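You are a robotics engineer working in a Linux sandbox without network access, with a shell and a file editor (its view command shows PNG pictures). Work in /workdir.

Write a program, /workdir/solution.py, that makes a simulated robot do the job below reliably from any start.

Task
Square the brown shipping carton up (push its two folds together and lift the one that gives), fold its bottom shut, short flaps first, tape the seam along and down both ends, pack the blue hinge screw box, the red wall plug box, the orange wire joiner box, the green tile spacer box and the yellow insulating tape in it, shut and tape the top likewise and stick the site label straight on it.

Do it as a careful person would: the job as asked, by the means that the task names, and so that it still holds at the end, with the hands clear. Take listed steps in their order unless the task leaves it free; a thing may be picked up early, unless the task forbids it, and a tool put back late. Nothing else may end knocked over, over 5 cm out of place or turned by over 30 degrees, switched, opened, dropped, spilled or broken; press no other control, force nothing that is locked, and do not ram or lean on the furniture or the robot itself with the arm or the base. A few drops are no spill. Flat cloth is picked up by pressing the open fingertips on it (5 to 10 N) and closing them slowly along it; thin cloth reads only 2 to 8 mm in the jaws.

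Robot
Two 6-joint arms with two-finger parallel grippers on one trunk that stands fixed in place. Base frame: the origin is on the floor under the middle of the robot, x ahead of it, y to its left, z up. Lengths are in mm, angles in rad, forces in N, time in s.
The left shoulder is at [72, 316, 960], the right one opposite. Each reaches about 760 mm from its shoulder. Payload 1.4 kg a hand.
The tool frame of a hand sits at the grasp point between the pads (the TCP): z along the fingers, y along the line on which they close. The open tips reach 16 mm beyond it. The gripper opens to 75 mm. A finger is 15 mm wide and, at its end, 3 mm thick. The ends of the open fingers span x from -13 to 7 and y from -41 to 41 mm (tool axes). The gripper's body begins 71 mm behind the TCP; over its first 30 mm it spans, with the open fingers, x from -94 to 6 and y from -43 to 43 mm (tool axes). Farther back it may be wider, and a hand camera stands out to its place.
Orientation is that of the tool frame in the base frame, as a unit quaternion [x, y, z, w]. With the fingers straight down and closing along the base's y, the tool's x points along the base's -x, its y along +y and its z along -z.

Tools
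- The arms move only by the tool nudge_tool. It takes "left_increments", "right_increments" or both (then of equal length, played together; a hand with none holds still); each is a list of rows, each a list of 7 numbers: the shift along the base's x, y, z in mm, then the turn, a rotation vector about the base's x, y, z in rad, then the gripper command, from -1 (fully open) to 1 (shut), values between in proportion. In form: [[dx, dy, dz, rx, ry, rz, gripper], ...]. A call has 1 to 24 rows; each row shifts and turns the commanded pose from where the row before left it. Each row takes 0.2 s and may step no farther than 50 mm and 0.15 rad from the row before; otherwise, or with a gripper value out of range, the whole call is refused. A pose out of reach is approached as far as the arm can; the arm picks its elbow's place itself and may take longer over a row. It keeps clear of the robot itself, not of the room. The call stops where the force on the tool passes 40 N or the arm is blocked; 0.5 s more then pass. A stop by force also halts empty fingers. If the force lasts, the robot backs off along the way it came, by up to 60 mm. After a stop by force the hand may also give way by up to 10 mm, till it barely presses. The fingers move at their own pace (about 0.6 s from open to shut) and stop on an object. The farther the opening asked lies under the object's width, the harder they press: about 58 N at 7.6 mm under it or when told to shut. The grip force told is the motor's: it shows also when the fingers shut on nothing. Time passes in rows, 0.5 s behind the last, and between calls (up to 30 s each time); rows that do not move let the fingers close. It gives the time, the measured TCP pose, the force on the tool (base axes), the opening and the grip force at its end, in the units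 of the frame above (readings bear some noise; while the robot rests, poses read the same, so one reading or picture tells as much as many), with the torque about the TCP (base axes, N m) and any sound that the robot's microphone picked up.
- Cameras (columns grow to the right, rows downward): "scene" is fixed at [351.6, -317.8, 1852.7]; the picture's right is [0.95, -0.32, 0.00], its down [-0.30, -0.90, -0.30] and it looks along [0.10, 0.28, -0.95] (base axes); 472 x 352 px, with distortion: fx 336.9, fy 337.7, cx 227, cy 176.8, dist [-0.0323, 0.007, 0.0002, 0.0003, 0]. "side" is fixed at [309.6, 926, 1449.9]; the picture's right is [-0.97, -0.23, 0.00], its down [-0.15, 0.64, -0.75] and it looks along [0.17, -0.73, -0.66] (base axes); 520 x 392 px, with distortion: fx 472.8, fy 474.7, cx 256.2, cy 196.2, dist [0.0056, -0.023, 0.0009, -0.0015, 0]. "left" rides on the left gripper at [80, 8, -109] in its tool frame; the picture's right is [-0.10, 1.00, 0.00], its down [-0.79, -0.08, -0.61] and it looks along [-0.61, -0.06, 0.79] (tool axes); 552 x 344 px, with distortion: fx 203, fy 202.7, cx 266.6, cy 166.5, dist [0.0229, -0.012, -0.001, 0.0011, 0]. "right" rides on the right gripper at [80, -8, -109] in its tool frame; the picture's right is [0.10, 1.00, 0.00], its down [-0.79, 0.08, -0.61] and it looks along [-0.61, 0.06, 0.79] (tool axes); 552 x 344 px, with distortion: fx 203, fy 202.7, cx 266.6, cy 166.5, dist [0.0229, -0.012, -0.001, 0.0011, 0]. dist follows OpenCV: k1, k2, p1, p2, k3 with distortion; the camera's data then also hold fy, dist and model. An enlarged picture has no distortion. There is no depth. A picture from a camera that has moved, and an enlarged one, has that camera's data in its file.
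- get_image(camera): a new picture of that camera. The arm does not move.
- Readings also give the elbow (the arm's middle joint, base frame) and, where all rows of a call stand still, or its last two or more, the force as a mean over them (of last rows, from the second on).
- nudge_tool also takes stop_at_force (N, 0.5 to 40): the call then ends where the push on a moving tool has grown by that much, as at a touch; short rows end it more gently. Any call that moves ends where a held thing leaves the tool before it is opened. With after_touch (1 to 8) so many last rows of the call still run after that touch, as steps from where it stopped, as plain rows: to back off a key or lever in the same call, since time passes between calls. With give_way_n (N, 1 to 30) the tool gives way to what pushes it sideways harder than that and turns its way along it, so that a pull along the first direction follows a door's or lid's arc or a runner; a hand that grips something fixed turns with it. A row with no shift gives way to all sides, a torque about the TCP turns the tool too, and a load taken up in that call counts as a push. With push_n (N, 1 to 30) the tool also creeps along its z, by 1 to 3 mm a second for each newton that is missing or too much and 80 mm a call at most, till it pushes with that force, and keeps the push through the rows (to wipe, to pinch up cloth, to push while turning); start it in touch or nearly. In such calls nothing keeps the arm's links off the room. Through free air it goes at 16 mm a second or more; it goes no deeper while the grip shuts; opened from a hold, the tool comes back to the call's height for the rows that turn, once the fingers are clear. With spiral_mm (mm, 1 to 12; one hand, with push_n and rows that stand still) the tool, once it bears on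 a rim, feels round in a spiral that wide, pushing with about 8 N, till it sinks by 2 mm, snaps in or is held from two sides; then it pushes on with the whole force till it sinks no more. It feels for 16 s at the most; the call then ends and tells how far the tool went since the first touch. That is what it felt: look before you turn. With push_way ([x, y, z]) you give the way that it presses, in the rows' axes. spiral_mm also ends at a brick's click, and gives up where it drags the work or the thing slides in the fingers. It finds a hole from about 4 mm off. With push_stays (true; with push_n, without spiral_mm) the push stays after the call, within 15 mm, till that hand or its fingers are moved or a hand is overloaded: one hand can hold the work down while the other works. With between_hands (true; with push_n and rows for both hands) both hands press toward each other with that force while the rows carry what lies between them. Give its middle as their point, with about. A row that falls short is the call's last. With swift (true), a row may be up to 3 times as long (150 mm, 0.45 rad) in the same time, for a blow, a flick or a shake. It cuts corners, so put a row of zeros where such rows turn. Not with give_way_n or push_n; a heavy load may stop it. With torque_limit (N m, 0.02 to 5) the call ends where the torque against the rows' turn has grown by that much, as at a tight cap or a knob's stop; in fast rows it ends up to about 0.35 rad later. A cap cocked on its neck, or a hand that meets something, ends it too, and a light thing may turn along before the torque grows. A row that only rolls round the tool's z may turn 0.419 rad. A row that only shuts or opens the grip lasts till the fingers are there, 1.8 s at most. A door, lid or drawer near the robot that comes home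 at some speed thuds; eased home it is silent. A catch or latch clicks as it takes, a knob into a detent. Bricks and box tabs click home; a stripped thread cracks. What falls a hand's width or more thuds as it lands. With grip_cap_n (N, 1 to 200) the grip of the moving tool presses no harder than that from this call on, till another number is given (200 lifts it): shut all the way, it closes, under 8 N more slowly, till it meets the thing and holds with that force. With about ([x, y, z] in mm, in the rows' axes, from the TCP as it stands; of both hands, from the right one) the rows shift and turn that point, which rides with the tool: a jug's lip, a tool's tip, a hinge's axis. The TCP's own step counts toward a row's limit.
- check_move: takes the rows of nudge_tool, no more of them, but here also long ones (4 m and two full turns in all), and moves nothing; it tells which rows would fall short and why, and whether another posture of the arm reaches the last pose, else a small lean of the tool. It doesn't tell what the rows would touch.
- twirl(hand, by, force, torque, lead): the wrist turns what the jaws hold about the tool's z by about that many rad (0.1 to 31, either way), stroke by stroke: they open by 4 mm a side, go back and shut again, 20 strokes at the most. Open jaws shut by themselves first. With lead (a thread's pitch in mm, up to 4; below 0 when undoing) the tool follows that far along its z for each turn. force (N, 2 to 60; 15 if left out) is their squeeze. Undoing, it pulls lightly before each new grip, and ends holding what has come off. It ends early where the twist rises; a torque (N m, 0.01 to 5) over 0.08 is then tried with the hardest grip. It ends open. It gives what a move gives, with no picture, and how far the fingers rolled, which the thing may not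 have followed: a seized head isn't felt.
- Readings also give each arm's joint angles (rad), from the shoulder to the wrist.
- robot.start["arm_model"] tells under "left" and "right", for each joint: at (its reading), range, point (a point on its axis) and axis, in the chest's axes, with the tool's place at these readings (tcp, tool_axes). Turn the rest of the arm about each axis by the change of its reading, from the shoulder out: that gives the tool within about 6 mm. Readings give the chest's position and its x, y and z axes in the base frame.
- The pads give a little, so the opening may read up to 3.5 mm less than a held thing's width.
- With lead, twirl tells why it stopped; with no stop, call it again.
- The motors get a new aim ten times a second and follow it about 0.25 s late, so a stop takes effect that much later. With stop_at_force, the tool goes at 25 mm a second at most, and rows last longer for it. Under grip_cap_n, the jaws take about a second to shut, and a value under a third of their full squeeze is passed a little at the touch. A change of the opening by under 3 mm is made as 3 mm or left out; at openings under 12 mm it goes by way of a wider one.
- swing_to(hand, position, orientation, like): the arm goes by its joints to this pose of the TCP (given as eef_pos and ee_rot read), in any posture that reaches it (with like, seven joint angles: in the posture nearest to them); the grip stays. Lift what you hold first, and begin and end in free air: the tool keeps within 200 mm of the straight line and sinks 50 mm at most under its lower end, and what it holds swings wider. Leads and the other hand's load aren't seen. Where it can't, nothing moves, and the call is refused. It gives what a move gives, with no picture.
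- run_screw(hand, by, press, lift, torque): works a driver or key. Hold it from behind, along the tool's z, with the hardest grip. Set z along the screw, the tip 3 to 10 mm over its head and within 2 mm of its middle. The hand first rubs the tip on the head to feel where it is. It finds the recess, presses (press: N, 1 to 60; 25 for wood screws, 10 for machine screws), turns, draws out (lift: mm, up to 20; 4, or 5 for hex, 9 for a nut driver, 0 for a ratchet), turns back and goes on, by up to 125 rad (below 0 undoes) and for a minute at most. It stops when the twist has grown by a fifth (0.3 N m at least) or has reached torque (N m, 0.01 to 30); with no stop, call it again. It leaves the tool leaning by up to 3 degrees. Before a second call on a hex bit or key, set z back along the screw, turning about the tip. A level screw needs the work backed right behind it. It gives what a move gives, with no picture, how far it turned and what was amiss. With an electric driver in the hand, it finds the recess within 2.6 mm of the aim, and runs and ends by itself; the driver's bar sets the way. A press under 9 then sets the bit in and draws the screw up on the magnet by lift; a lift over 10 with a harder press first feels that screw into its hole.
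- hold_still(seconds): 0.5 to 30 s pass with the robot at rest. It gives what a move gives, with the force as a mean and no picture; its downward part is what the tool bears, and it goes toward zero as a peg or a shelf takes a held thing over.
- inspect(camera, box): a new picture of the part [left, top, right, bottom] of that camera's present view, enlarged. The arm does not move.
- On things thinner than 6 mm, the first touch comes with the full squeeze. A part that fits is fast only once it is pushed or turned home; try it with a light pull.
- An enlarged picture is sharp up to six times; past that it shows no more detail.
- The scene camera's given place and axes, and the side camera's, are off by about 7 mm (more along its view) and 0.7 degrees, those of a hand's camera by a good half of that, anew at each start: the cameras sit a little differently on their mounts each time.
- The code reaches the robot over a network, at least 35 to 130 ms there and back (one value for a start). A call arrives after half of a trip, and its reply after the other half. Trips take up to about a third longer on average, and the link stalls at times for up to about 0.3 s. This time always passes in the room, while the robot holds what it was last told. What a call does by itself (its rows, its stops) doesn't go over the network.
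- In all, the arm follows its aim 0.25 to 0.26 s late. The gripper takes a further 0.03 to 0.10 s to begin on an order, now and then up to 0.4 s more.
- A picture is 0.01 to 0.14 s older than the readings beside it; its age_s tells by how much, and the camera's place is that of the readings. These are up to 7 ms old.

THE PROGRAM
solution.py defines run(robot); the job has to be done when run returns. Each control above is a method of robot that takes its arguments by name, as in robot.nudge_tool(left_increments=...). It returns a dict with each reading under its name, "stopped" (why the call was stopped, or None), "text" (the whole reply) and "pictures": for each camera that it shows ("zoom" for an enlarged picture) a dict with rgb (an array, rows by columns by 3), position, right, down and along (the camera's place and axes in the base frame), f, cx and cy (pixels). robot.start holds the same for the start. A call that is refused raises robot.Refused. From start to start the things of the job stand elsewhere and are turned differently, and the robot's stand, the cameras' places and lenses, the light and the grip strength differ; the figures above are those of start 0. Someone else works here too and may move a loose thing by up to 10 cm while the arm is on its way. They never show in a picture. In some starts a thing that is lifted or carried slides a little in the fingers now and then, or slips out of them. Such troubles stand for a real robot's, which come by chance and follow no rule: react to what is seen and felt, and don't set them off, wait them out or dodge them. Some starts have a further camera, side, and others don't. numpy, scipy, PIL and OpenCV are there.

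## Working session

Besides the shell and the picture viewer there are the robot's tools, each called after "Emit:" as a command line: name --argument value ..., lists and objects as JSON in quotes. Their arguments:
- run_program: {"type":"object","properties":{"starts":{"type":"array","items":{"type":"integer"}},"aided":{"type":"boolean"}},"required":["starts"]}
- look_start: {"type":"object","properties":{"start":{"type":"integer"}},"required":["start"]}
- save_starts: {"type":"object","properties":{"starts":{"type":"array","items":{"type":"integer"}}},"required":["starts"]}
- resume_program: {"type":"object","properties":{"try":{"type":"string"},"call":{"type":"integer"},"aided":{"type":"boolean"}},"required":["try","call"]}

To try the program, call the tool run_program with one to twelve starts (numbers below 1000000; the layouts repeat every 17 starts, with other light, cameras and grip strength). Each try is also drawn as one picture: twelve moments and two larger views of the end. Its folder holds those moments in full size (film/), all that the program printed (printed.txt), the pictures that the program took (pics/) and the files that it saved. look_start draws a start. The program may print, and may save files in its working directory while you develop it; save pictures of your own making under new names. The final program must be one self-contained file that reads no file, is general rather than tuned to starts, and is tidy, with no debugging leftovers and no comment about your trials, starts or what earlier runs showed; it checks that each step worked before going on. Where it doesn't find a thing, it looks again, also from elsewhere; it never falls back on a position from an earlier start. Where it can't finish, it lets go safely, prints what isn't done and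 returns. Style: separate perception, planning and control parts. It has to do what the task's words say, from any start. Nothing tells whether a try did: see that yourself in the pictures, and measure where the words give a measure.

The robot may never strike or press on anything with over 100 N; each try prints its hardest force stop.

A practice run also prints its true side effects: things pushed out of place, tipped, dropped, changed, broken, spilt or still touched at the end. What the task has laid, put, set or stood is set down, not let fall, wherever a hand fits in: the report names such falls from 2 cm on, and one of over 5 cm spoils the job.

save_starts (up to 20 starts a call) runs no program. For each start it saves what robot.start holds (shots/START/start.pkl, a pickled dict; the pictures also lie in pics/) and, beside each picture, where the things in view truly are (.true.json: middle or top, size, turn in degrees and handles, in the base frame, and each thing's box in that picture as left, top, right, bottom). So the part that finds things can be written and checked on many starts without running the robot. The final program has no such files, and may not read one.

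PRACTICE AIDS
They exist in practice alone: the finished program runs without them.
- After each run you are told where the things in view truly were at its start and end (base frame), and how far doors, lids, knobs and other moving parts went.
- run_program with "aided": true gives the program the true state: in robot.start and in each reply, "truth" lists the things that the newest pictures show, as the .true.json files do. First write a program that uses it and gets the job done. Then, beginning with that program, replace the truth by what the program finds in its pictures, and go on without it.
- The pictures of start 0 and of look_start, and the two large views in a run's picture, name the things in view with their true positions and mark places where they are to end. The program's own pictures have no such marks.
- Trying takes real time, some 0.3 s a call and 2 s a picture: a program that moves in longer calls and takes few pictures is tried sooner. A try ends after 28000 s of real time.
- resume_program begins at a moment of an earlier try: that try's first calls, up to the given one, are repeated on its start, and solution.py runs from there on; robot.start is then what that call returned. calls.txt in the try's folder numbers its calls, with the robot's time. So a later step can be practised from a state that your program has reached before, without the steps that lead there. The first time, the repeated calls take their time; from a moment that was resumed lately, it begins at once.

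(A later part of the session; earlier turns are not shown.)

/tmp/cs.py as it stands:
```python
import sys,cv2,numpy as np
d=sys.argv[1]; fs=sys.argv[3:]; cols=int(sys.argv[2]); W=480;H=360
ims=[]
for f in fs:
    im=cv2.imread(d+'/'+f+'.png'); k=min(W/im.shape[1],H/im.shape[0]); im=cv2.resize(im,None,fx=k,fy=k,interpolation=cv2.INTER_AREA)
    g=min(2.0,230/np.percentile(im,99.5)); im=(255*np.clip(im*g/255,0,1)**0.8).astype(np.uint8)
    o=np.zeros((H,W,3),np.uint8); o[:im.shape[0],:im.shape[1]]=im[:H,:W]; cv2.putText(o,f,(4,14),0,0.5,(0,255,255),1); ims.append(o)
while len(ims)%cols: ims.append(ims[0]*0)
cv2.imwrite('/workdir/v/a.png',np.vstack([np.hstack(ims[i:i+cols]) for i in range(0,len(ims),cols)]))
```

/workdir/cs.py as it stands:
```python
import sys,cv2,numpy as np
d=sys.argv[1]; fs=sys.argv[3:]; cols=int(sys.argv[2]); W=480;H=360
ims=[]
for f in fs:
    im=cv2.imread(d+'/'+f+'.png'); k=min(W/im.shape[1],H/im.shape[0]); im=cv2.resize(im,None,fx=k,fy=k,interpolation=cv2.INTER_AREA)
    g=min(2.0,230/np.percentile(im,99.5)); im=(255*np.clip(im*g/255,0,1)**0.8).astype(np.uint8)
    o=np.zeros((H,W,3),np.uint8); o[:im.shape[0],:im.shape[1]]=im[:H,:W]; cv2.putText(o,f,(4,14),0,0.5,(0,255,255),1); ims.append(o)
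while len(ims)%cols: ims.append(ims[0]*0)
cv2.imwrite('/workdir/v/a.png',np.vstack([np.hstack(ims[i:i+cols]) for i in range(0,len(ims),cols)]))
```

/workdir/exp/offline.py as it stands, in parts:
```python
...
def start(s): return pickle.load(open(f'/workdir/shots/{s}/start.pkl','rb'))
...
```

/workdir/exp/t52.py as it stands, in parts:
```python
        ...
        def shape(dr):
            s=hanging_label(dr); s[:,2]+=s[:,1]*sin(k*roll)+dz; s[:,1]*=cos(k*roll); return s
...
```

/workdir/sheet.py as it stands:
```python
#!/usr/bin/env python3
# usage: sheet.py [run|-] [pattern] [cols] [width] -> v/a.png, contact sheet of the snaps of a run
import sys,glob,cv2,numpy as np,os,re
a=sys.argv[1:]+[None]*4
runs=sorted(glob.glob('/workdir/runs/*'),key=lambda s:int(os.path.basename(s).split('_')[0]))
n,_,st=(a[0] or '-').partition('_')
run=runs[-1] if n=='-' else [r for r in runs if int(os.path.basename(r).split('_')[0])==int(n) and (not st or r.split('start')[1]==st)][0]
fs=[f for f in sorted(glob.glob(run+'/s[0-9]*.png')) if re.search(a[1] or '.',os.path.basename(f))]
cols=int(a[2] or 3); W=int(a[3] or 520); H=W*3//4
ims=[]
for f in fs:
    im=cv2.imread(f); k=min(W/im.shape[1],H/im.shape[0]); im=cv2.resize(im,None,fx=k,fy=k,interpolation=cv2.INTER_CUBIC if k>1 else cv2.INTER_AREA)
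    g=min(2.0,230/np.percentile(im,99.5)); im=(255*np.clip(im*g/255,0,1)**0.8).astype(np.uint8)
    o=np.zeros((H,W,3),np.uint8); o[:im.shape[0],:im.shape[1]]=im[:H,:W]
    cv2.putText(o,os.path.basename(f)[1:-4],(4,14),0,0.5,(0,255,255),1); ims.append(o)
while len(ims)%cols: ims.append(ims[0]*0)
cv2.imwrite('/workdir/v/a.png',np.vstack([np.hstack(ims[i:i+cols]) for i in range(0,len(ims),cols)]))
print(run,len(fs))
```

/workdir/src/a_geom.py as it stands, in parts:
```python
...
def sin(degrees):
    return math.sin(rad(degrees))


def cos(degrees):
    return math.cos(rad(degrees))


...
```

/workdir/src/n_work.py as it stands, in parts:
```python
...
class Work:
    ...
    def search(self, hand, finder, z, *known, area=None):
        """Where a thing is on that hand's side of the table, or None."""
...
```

```bash
cd /workdir; sed -n 78,162p runs/099_start99/calls.txt | grep -v check_move | sed 's/ s nudge_tool//' | tr '\n' ';'; cat > exp/peek.py <<'E'
import cv2, numpy as np
def run(robot):
    def save(name, pic):
        cv2.imwrite(name + '.png', cv2.cvtColor(np.asarray(pic['rgb']), cv2.COLOR_RGB2BGR))
    def zoom(cam, p, r, name):
        pic = robot.get_image(camera=cam)['pictures'][cam]
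        d = np.array(p) - pic['position']
        z = d @ pic['along']; u = pic['cx'] + pic['f'] * (d @ pic['right']) / z; v = pic['cy'] + pic['f'] * (d @ pic['down']) / z
        k = pic['f'] * r / z
        h, w = np.asarray(pic['rgb']).shape[:2]
        box = [int(max(0, u - k)), int(max(0, v - .75 * k)), int(min(w, u + k)), int(min(h, v + .75 * k))]
        save(name, robot.inspect(camera=cam, box=box)['pictures']['zoom'])
    L = np.array(robot.start['left_eef_pos'])
    for cam, p, r in (('scene', (450, -50, 760), 300), ('side', L, 120), ('left', L + (10, 0, -10), 50)):
        try: zoom(cam, p, r, 's0_' + cam)
        except Exception as e: print(cam, e)
    for cam in ('right',):
        save('s1_' + cam, robot.get_image(camera=cam)['pictures'][cam])
    print('\n'.join(l for l in robot.start['text'].split('\n') if 'pos' in l or 'force' in l)[:600])
E
cp exp/peek.py solution.py; awk '/^== /{on=($2==2)} on' runs/100_start99/log.txt | cut -c1-150
```

```text
79 106.5;81 110.2;82 110.3 s inspect;84 114.9;86 119.5;88 121.7;90 124.0;92 124.8;94 125.7;96 126.6;98 127.5;100 129.5;102 132.2;104 134.3;106 136.8;108 142.2;110 145.7;111 150.3 s hold_still;113 153.6;115 155.1;117 158.2;119 164.3;121 165.2;122 165.3 s inspect;124 169.7;126 174.2;128 176.3;130 178.6;132 179.4;134 180.3;136 181.2;138 182.1;140 184.2;142 187.0;144 189.1;146 191.6;148 197.1;150 200.5;151 205.1 s hold_still;153 208.4;155 209.9;157 213.0;159 219.8;161 222.1;162 222.2 s inspect;== 2 squaring the carton up (resume at 81, t=108)
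#84 square_up:10 R(456 -185 775) e(3 -0 -0) F(0 -0 0) w0.0
#86 square_up:11 L(332 6 765) e(1 -3 0) F(0 1 0) w0.0
#88 square_up:12 R(448 -187 751) e(-5 -1 -2) F(0 -1 6) w0.0 | L(484 35) y0.0 s-88 (0 0 0 0) tilt2
#90 pin_lower_layer:4 L(331 9 742) e(-3 0 2) F(-2 0 4) w0.0
#92 pin_lower_layer:7 L(333 12 744) e(-1 3 -3) F(1 -2 -2) w0.0
#94 pin_lower_layer:8 L(334 10 747) e(-1 4 -3) F(1 1 -1) w0.0
#96 pin_lower_layer:8 L(335 7 748) e(-0 1 -2) F(-1 1 1) w0.0
#98 pin_lower_layer:8 L(334 9 747) e(0 1 -2) F(1 -0 -1) w0.0
#100 pin_lower_layer:9 L(357 10 749) e(-2 2 0) F(-3 1 1) w0.0 | L(491 34) y-1.0 s-88 (-0 0 -0 0) tilt2
#102 pin_lower_layer:11 L(355 9 745) e(-2 -1 -0) F(-1 0 9) w0.0 | L(491 34) y-1.0 s-88 (-0 0 0 0) tilt2
#104 square_up:14 R(454 -266 754) e(1 0 4) F(0 -0 2) w0.0 | L(491 34) y-2.0 s-88 (-0 0 0 0)
#106 square_up:15 R(453 -256 743) e(-0 -0 2) F(1 -4 2) w0.0 | L(491 34) y-1.0 s-88 (-0 0 0 0)
#108 square_up:21 R(454 -84 896) e(3 -119 58) F(-5 -2 -0) w0.0 | L(491 41) y0.0 s-0 (-0 0 0 0)
#110 square_up:21 R(455 24 855) e(3 -12 18) F(-3 -9 6) w0.0 | L(491 42) y0.0 s45 (-3 0 2 0) tilt1
#111 wait:1
#113 square_up:23 R(452 -123 886) e(-0 3 -2) F(2 -0 -0) w0.0 | L(491 41) y0.0 s-1 (-0 0 1 0)
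#115 square_up:24 L(334 8 783) e(2 -1 -2) F(0 -0 -1) w0.0 R(455 -166 912) e(2 0 -6) F(-1 -0 -1) w0.0
#117 carton:4 R(292 -509 1059) e(3 1 -3) F(2 -0 1) w0.0
#119 carton:4 L(314 490 1048) e(25 -12 -10) F(-1 -0 -1) w0.0
#121 carton:4 L(294 503 1055) e(5 0 -4) F(2 1 0) w0.0
   SEEN L(488 41) y0.0 s-1 (0 0 0 0)  TRUE L(491 41) y0.0 s-1 (-0 0 1 0) fits (1.18 1.06 0.70 0.56) 4 1.18
```

Emit:
resume_program --try "099_start99" --call 146 --aided true

```text
start 99: the program ran to its end; ended at 192 s after 7 calls; force stops 0; side effects: px carton right is still touched; picture: runs/102_start99/film.png
truly, at the start (base frame, mm): brown shipping carton middle [393.0, -15.0, 742.0], turned -82.0 degrees; blue hinge screw box middle [431.0, 293.0, 759.0], turned 123.0 degrees; brown shipping carton inside top [349.0, -21.0, 828.0], turned -82.0 degrees; red wall plug box middle [434.0, 170.0, 760.0], turned -9.0 degrees; orange wire joiner box middle [330.0, 293.0, 758.0], turned 76.0 degrees; green tile spacer box middle [567.0, 261.0, 757.0], turned -98.0 degrees; yellow insulating tape middle [699.0, 267.0, 749.0], turned 84.0 degrees; site label middle [354.0, -528.0, 815.0], turned -120.0 degrees; label feeder middle [376.0, -541.0, 777.0], turned -120.0 degrees; red tape gun middle [450.0, -359.0, 769.0], turned -2.0 degrees; brown shipping carton right bottom flap middle [332.0, -230.0, 745.0], turned to -0.0 degrees (shut 90.0, open 0.0); brown shipping carton back bottom flap middle [324.0, -196.0, 752.0], turned to 0.0 degrees (shut 90.0, open 0.0); brown shipping carton back wall middle [417.0, -183.0, 752.0], turned to 178.0 degrees (shut 90.0, open 0.0); brown shipping carton back top flap middle [509.0, -170.0, 752.0], turned to 0.0 degrees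 (shut 90.0, open 0.0)
truly, at the end (base frame, mm): brown shipping carton middle [505.0, 60.0, 742.0], turned -96.0 degrees; blue hinge screw box middle [431.0, 293.0, 759.0], turned 123.0 degrees; brown shipping carton inside top [461.0, 65.0, 828.0], turned -96.0 degrees; red wall plug box middle [438.0, 214.0, 760.0], turned -3.0 degrees; orange wire joiner box middle [330.0, 293.0, 758.0], turned 76.0 degrees; green tile spacer box middle [567.0, 261.0, 757.0], turned -98.0 degrees; yellow insulating tape middle [699.0, 267.0, 749.0], turned 84.0 degrees; site label middle [354.0, -528.0, 815.0], turned -120.0 degrees; brown shipping carton front bottom flap middle [412.0, 69.0, 742.0], turned to 0.0 degrees (shut 90.0, open 0.0); brown shipping carton left bottom flap middle [419.0, 104.0, 749.0], turned to -0.0 degrees (shut 90.0, open 0.0); brown shipping carton right wall middle [485.0, -144.0, 745.0], turned to 2.0 degrees (shut 90.0, open 0.0); brown shipping carton right bottom flap middle [396.0, -135.0, 745.0], turned to 0.0 degrees (shut 90.0, open 0.0); brown shipping carton back wall middle [489.0, -109.0, 752.0], turned to 178.0 degrees (shut 90.0, open 0.0); red tape gun middle [450.0, -359.0, 769.0], turned -2.0 degrees; brown shipping carton back bottom flap middle [396.0, -100.0, 752.0], turned to 0.0 degrees (shut 90.0, open 0.0); brown shipping carton left wall middle [509.0, 95.0, 749.0], turned to 2.0 degrees (shut 90.0, open 0.0)
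truly, parts that move: brown shipping carton right bottom flap turns from 90 (shut) to 0 (open) degrees: -0 at the start, -0 to -0 on the way, 0 at the end; brown shipping carton back bottom flap turns from 90 (shut) to 0 (open) degrees: 0 at the start, 0 to 0 on the way, 0 at the end; brown shipping carton back wall turns from 90 (shut) to 0 (open) degrees: 178 at the start, 178 to 178 on the way, 178 at the end; brown shipping carton back top flap turns from 90 (shut) to 0 (open) degrees: 0 at the start, 0 to 0 on the way, 0 at the end; brown shipping carton left top flap turns from 90 (shut) to 0 (open) degrees: 0 at the start, 0 to 0 on the way, 0 at the end; brown shipping carton left wall turns from 90 (shut) to 0 (open) degrees: 2 at the start, 2 to 2 on the way, 2 at the end; brown shipping carton front top flap turns from 90 (shut) to 0 (open) degrees: 0 at the start, 0 to 0 on the way, 0 at the end; brown shipping carton left bottom flap turns from 90 (shut) to 0 (open) degrees: 0 at the start, 0 to 0 on the way, -0 at the end
left_eef_pos: [341.2, 25.0, 759.6]
left_wrist_force: [-1.9, 0.2, 11.1]
left_grip_force: 35.9
right_eef_pos: [448.2, -227.3, 757.3]
right_wrist_force: [-1.2, -0.5, 0.2]
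right_grip_force: 36.6
chest position: [-0.1, -0.2, 960.2]
```

```bash
cd /workdir; rm -f v/a.png; ./sheet.py 102 . 2 700
```

```text
/workdir/runs/102_start99 4
```

View /workdir/v/a.png

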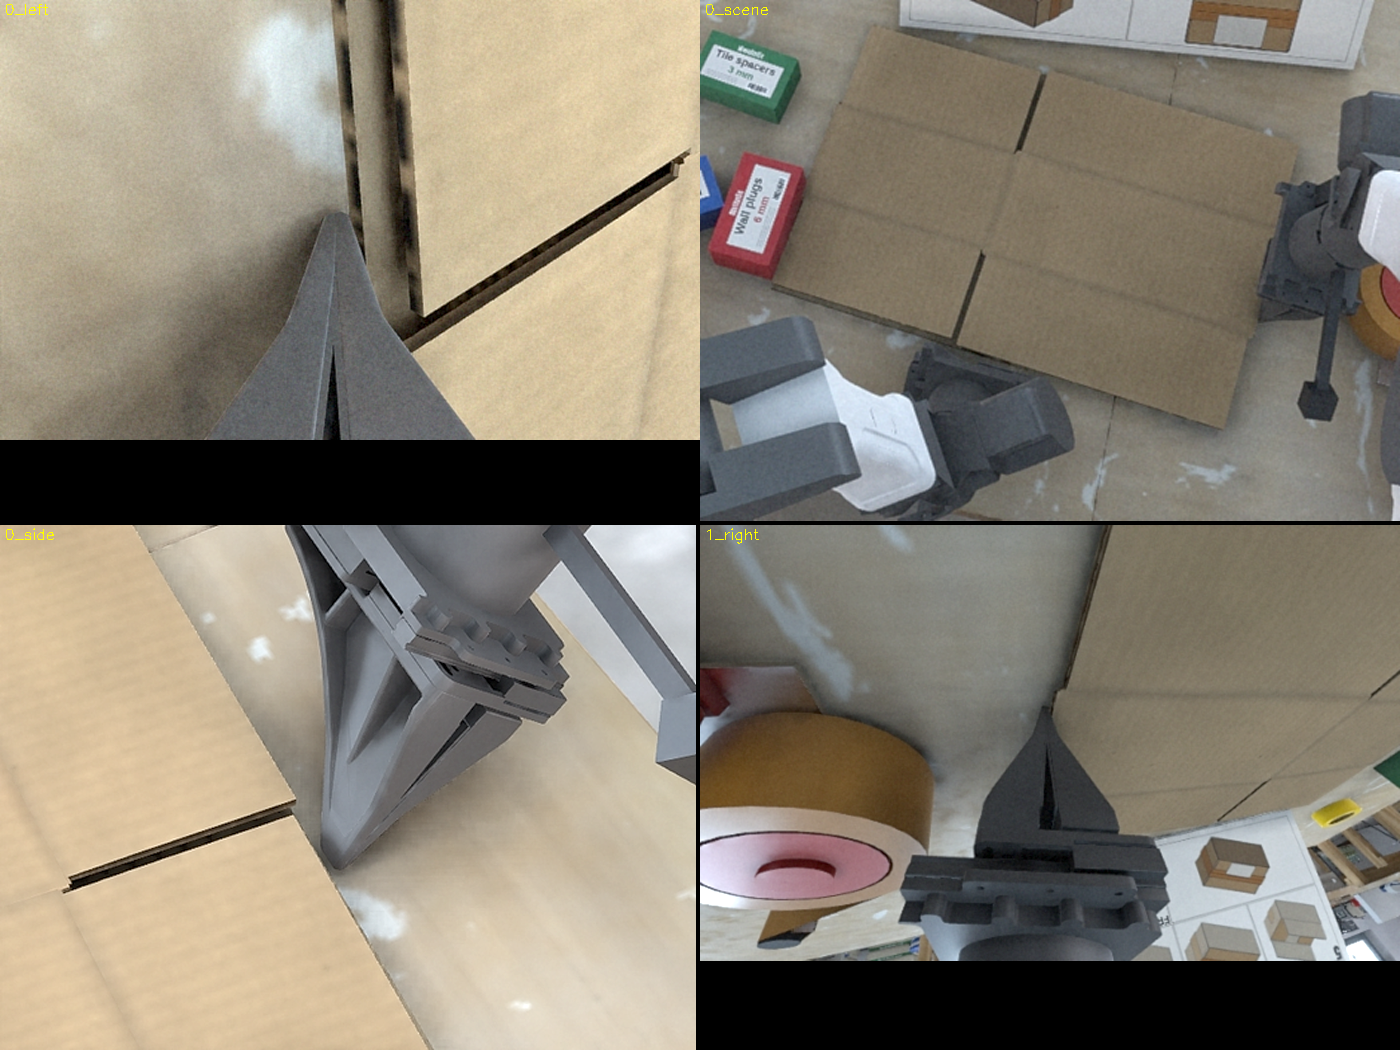

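```bash
cd /workdir; cat > /tmp/pin.py <<'E'
import re,glob,math
rows=[]
for f in sorted(glob.glob('/workdir/runs/*/log.txt')):
    n=int(f.split('/')[-2][:3])
    if n<72: continue
    seen=None; true=None; cur=None; step=None
    for l in open(f):
        if l.startswith('== '): step=l.split()[1]
        m=re.search(r'SEEN L\((-?\d+) (-?\d+)\) y(\S+) s(\S+).*TRUE L\((-?\d+) (-?\d+)\) y(\S+) s(\S+)',l)
        if m:
            g=list(map(float,m.groups()))
            if cur is not None and 'pinned' in cur: cur['end']=g[4:]; rows.append(cur); cur=None
            seen=g[:3]; true=g[4:7]; now=true
        if step!='2': continue
        m=re.search(r'\| L\((-?\d+) (-?\d+)\) y(\S+) s(\S+)',l)
        if m: now=list(map(float,m.groups()))
        m=re.search(r'pin_lower_layer:(\d+) L\((-?\d+) (-?\d+) (-?\d+)\)',l)
        if m:
            k=int(m.group(1)); p=list(map(int,m.groups()[1:]))
            if k==4:
                cur=dict(f=f.split('/')[-2],table=p[2],tries=(cur or {}).get('tries',0)+1)
            if k==11 and cur and seen:
                x,y=p[0]-seen[0]+true[0]-now[0],p[1]-seen[1]+true[1]-now[1]; a=math.radians(now[2])
                cur.update(dz=p[2]-cur['table'],depth=137+x*math.cos(a)+y*math.sin(a),pushed=now[0]-true[0],pinned=list(now))
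print(len(rows))
import collections
for r in sorted(rows,key=lambda r:r['depth']):
    slid=math.hypot(r['end'][0]-r['pinned'][0],r['end'][1]-r['pinned'][1])
    r['s']='%s d%.0f z%d p%.0f n%d slid%.0f sh%.0f'%(r['f'].replace('_start','_'),r['depth'],r['dz'],r['pushed'],r['tries'],slid,r['end'][3])
    if r['depth']<6 or slid>18 or abs(r['end'][3])>15 or r['tries']>1: print(r['s'],end='; ')
print(); print(sorted(collections.Counter(round(r['depth']) for r in rows).items())); print(sorted(collections.Counter(r['dz'] for r in rows).items()))
E
python3 /tmp/pin.py; cat src/h_eyes.py | sed -n 5,63p
```

```text
107
084_34 d-2 z5 p12 n2 slid22 sh-88; 084_34 d-1 z4 p13 n1 slid20 sh-88; 085_54 d0 z5 p7 n1 slid18 sh-88; 072_4 d0 z4 p13 n2 slid8 sh-2; 081_43 d1 z3 p9 n1 slid15 sh-88; 095_87 d1 z3 p8 n1 slid14 sh-2; 090_69 d1 z4 p9 n1 slid15 sh-88; 076_4 d1 z6 p11 n2 slid9 sh-1; 085_57 d1 z5 p7 n1 slid17 sh-88; 084_34 d2 z4 p9 n1 slid12 sh-8; 085_55 d2 z5 p9 n1 slid5 sh-15; 078_32 d2 z6 p8 n2 slid9 sh-2; 085_60 d2 z3 p7 n1 slid13 sh-2; 078_30 d2 z4 p8 n1 slid18 sh-88; 081_41 d3 z4 p7 n1 slid19 sh-2; 076_8 d3 z5 p6 n1 slid13 sh-1; 100_92 d3 z4 p8 n1 slid9 sh-1; 095_79 d3 z4 p6 n1 slid10 sh-2; 078_28 d3 z4 p7 n1 slid10 sh-2; 081_36 d3 z4 p7 n1 slid12 sh-2; 081_42 d3 z5 p5 n1 slid13 sh-2; 085_54 d3 z4 p5 n1 slid14 sh-2; 076_16 d3 z5 p7 n1 slid9 sh-2; 085_59 d3 z4 p3 n1 slid11 sh-2; 100_99 d3 z3 p7 n1 slid7 sh-1; 095_88 d4 z4 p5 n1 slid12 sh-2; 077_12 d4 z5 p4 n1 slid14 sh-1; 090_72 d4 z5 p3 n1 slid10 sh-2; 077_2 d4 z7 p7 n2 slid24 sh-88; 085_57 d4 z4 p6 n1 slid13 sh-2; 090_75 d4 z4 p7 n1 slid12 sh-2; 085_65 d4 z4 p7 n1 slid11 sh-2; 076_9 d4 z4 p5 n1 slid13 sh-2; 081_40 d4 z5 p3 n1 slid15 sh-2; 084_46 d4 z4 p5 n1 slid15 sh-2; 084_48 d4 z4 p5 n1 slid8 sh-2; 076_12 d4 z4 p5 n1 slid16 sh-2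; 084_52 d4 z4 p6 n1 slid9 sh-88; 081_38 d4 z4 p4 n1 slid10 sh-2; 084_52 d4 z5 p7 n1 slid14 sh-2; 076_13 d4 z5 p5 n1 slid14 sh-1; 095_86 d4 z4 p7 n1 slid14 sh-2; 090_70 d4 z4 p7 n1 slid15 sh-2; 081_35 d4 z4 p7 n1 slid14 sh-2; 081_43 d4 z4 p6 n1 slid15 sh-2; 095_81 d4 z4 p6 n1 slid13 sh-2; 085_62 d4 z4 p6 n1 slid12 sh-2; 081_45 d4 z4 p7 n1 slid11 sh-2; 084_53 d4 z5 p6 n1 slid16 sh-2; 085_63 d4 z5 p2 n1 slid17 sh-2; 072_10 d4 z5 p4 n1 slid14 sh-2; 077_9 d4 z4 p6 n1 slid11 sh-1; 090_66 d5 z5 p5 n2 slid8 sh-2; 090_69 d5 z4 p4 n1 slid17 sh-2; 077_2 d5 z4 p6 n1 slid14 sh-2; 085_58 d5 z5 p6 n1 slid11 sh-2; 081_44 d5 z1 p3 n1 slid16 sh-2; 076_11 d5 z4 p4 n1 slid12 sh-2; 076_14 d5 z4 p4 n1 slid11 sh-2; 084_53 d5 z6 p7 n2 slid20 sh-88; 090_67 d5 z4 p5 n2 slid12 sh-2; 090_70 d5 z6 p4 n1 slid18 sh-88; 077_14 d5 z4 p7 n1 slid9 sh-2; 084_39 d5 z4 p4 n1 slid12 sh-2; 076_15 d5 z5 p5 n1 slid7 sh-2; 077_7 d5 z5 p6 n1 slid14 sh-1; 078_24 d5 z4 p5 n1 slid13 sh-2; 078_29 d5 z5 p5 n2 slid14 sh-2; 078_26 d5 z5 p4 n1 slid14 sh-1; 078_31 d5 z5 p7 n1 slid11 sh-1; 081_37 d5 z4 p4 n1 slid12 sh-2; 084_37 d5 z4 p4 n1 slid12 sh-2; 084_49 d5 z3 p4 n1 slid8 sh-2; 095_89 d5 z4 p5 n1 slid9 sh-1; 081_39 d5 z6 p3 n1 slid13 sh-2; 095_82 d5 z3 p6 n1 slid9 sh-2; 078_30 d5 z5 p6 n1 slid17 sh-2; 076_5 d5 z4 p3 n1 slid10 sh-2; 090_71 d5 z4 p5 n1 slid12 sh-2; 090_74 d5 z5 p5 n1 slid16 sh-2; 078_25 d5 z4 p3 n1 slid12 sh-2; 084_47 d5 z4 p6 n1 slid14 sh-2; 090_76 d5 z4 p3 n1 slid12 sh-1; 090_77 d5 z5 p6 n1 slid14 sh-1; 095_80 d6 z4 p4 n1 slid17 sh-2; 095_78 d6 z6 p5 n1 slid23 sh-88; 077_5 d6 z5 p1 n1 slid13 sh-2; 084_35 d6 z5 p4 n1 slid17 sh-2; 090_73 d6 z5 p4 n1 slid12 sh-1; 078_20 d6 z6 p4 n1 slid14 sh-2; 078_27 d6 z4 p3 n1 slid13 sh-2; 085_61 d6 z4 p3 n1 slid14 sh-2; 097_78 d8 z5 p0 n2 slid0 sh-2; 100_90 d10 z2 p0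 n1 slid142 sh-1; 095_78 d14 z2 p0 n1 slid18 sh-88; 
[(-2, 1), (-1, 1), (0, 2), (1, 5), (2, 5), (3, 11), (4, 27), (5, 32), (6, 15), (7, 4), (8, 1), (10, 2), (14, 1)]
[(1, 1), (2, 2), (3, 7), (4, 53), (5, 36), (6, 7), (7, 1)]
# ======================================================================================
class Eyes:
    """Takes pictures and finds the things in them. `body` tells where the arms are."""

    def __init__(self, robot, body):
        self.robot, self.body = robot, body
        self.lenses = {camera: View(robot.start['pictures'][camera]) for camera in ('scene', *HANDS)}
        self.scene = self.lenses['scene'].pose

    def place(self, camera):
        return self.scene if camera == 'scene' else self.body.read(camera) * self.body.model[camera].mount

    def picture(self, camera, points=None):
        """A camera's whole picture, or the part of it that holds the points, enlarged."""
        pose = self.place(camera)
        if points is None:
            return View(self.robot.get_image(camera=camera)['pictures'][camera], pose)
        box = self.lenses[camera].seen_from(pose).window(points)
        return View(self.robot.inspect(camera=camera, box=box)['pictures']['zoom'], pose)

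    def survey(self):
        """The scene camera's picture, then enlarged parts of it that cover the work."""
        tiles = [corners((340, 430, 0)) + (x, y, TABLE_Z) for x in (350, 650) for y in (400, -400, 0)]
        return [self.picture('scene', points) for points in [None] + tiles]

    def chart(self, camera, centre, reach, z=TABLE_Z):
        """A new chart of the surroundings of a point."""
        around = corners((2 * reach, 2 * reach, 0)) + (*centre[:2], z)
        view = self.picture(camera, around if camera == 'scene' else None)
        return Chart([view], around[0, :2], around[-1, :2], z, step=1.0)

    def hidden(self):
        """Balls round what of the robot may hide a thing from the scene camera."""
        return np.vstack([self.body.balls(hand) for hand in HANDS])

    def carton(self, guesses):
        """The carton in the likeliest of the states that it may be in; it is sought farther afield if none fits well."""
        hidden = self.hidden()

        def views(cartons, margin):
            points = np.vstack([box.corners() for carton in cartons for box in carton.boxes()])
            return [self.picture('scene', np.vstack([points + margin, points - margin]))]

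        close = views(guesses, 25)
        fits = [fit_carton(close, guess, hidden) for guess in guesses]
        carton, score = max(fits, key=lambda fit: fit[1] + 0.1 * (fit is fits[0] and fit[0].lying))
        for reach, doubtful in ((120, 1.0), (260, 0.85)):
            if score < doubtful:
                elsewhere = search_carton(views(guesses, reach - 10), guesses, hidden, reach)
                carton, score = max((carton, score), fit_carton(views([elsewhere], 25), elsewhere, hidden, 10), key=lambda fit: fit[1])
        require(score > 0.8, 'the carton is not to be made out')
        return carton

    def held_gun(self):
        """The tape gun in the frame of the hand that shows it, or None."""
        tool = self.body.read('right')
        middle = tool * GUN_HELD * GUN_MASS_CENTRE
        pose, misfit = find_held_gun(self.chart('scene', middle, 190, middle[2]), tool * GUN_HELD)
        return tool.inv() * pose if misfit < 2 * WELL_SEEN else None
```

```bash
cd /workdir; awk '/^== /{on=($2==2)} on' runs/100_start90/log.txt | cut -c1-150 | grep -v "carton:4"; echo; awk '/^== /{on=($2==2)} on' runs/095_start78/log.txt | cut -c1-150 | grep -v "carton:4" | head -22; rm -f v/a.png; python3 cs.py runs/099_start99 3 pics/$(ls runs/099_start99/pics | grep zoom.png | tail -6 | sed 's/.png//' | tr '\n' ' ' | sed 's/ / pics\//g; s/ pics\/$//')
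```

```text
== 2 squaring the carton up (resume at 79, t=109)
#82 square_up:10 R(475 -225 780) e(1 -2 5) F(-4 -1 1) w0.0
#84 square_up:11 L(359 -28 767) e(0 -4 2) F(0 -1 0) w0.0
#86 square_up:12 R(469 -227 750) e(-5 -5 -3) F(-2 -0 4) w0.0 | L(370 0) y0.0 s-88 (0 0 0 0)
#88 pin_lower_layer:4 L(357 -23 742) e(-4 2 2) F(-2 2 5) w0.0
#90 pin_lower_layer:7 L(357 -23 743) e(-3 1 -4) F(-0 1 0) w0.0
#92 pin_lower_layer:8 L(361 -25 746) e(-3 1 -5) F(-0 0 -1) w0.0
#94 pin_lower_layer:8 L(361 -25 746) e(-2 -1 -5) F(0 -1 -1) w0.0
#96 pin_lower_layer:8 L(361 -26 747) e(-2 -2 -4) F(-0 -0 1) w0.0
#98 pin_lower_layer:9 L(383 -22 750) e(-6 2 -2) F(-2 1 1) w0.0 | L(370 0) y0.0 s-88 (-0 0 0 0)
#100 pin_lower_layer:11 L(382 -23 744) e(-1 2 -1) F(-2 2 10) w0.0
#102 square_up:14 R(471 -305 753) e(-0 -2 3) F(-2 0 1) w0.0
#104 square_up:15 R(471 -291 743) e(-0 1 2) F(-1 -3 -1) w0.0
#106 square_up:21 R(476 -124 897) e(-3 -122 60) F(-1 -1 0) w0.0 | L(370 0) y0.0 s-2 (-0 0 0 0)
#108 square_up:21 R(478 -11 851) e(-1 -10 14) F(-4 -6 4) w0.0 | L(370 0) y0.0 s45 (-0 0 1 0)
#109 wait:1
#111 square_up:23 R(475 -160 889) e(-0 3 2) F(3 1 -0) w0.0 | L(370 0) y0.0 s-1 (-0 0 1 0)
#113 square_up:24 L(361 -26 783) e(3 -2 -2) F(1 -1 -2) w0.0 R(473 -203 915) e(-2 0 -3) F(0 1 -0) w0.0
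   SEEN L(515 3) y-1.1 s-2 (0 0 0 0)  TRUE L(512 3) y-1.0 s-1 (-0 0 1 0) fits (1.23 1.20 0.95 0.77) 4 1.23

== 2 squaring the carton up (resume at 79, t=106)
#82 square_up:10 R(413 -216 776) e(1 -2 1) F(-1 -0 -0) w0.0
#84 square_up:11 L(302 -12 766) e(-0 1 1) F(-0 0 1) w0.0
#86 square_up:12 R(407 -218 751) e(-6 -4 -2) F(-2 -0 4) w0.0 | L(454 3) y-3.0 s-88 (0 0 0 0) tilt2
#87 pin_lower_layer:4 w0.0 CHECK left hand would fall short: row 4, 5, 6, 7, 8 (row 4: the arm would meet the robot's body; short by 4.0 mm and 0.0 ra
#88 pin_lower_layer:4 L(303 -12 752) e(-2 2 12) F(-1 0 0) w0.0
#90 pin_lower_layer:7 L(303 -12 753) e(-2 2 -4) F(-0 -1 0) w0.0
#92 pin_lower_layer:8 L(304 -14 758) e(-2 1 -3) F(-0 -1 -1) w0.0
#94 pin_lower_layer:8 L(305 -14 758) e(-2 0 -2) F(0 -0 -0) w0.0
#96 pin_lower_layer:8 L(305 -14 758) e(-2 -0 -0) F(0 -0 0) w0.0
#98 pin_lower_layer:9 L(331 -14 760) e(-1 1 1) F(-1 2 1) w0.0
#100 pin_lower_layer:11 L(329 -15 754) e(-1 -0 -2) F(-1 0 9) w0.0 | L(454 3) y-3.0 s-88 (-0 0 0 0) tilt2
#102 square_up:14 R(408 -296 751) e(0 -1 1) F(1 -1 -0) w0.0 | L(454 3) y-3.0 s-88 (-0 0 0 0)
#104 square_up:15 R(409 -284 743) e(1 0 2) F(-2 -4 -0) w0.0
#106 square_up:21 R(417 -107 899) e(-7 -113 62) F(2 1 -0) w0.0 | L(453 21) y2.0 s-88 (0 0 0 -0)
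#108 square_up:21 R(422 9 840) e(-2 2 3) F(-1 -1 1) w0.0
#109 wait:1
#111 square_up:23 R(416 -153 885) e(0 2 -2) F(-1 0 0) w0.0
#113 square_up:24 L(304 -15 784) e(1 -2 -1) F(0 -2 -2) w0.0 R(413 -196 912) e(-2 -0 -6) F(-1 -1 -1) w0.0
   SEEN L(453 21) y2.0 s-88 (0 0 0 0)  TRUE L(453 21) y2.0 s-88 (0 0 0 -0) fits (0.70 0.65 1.06 1.16) 4 1.16
== 2 squaring the carton up (resume at 119, t=158)
#122 square_up:10 R(432 -200 777) e(2 -1 2) F(-2 0 -0) w0.0
```

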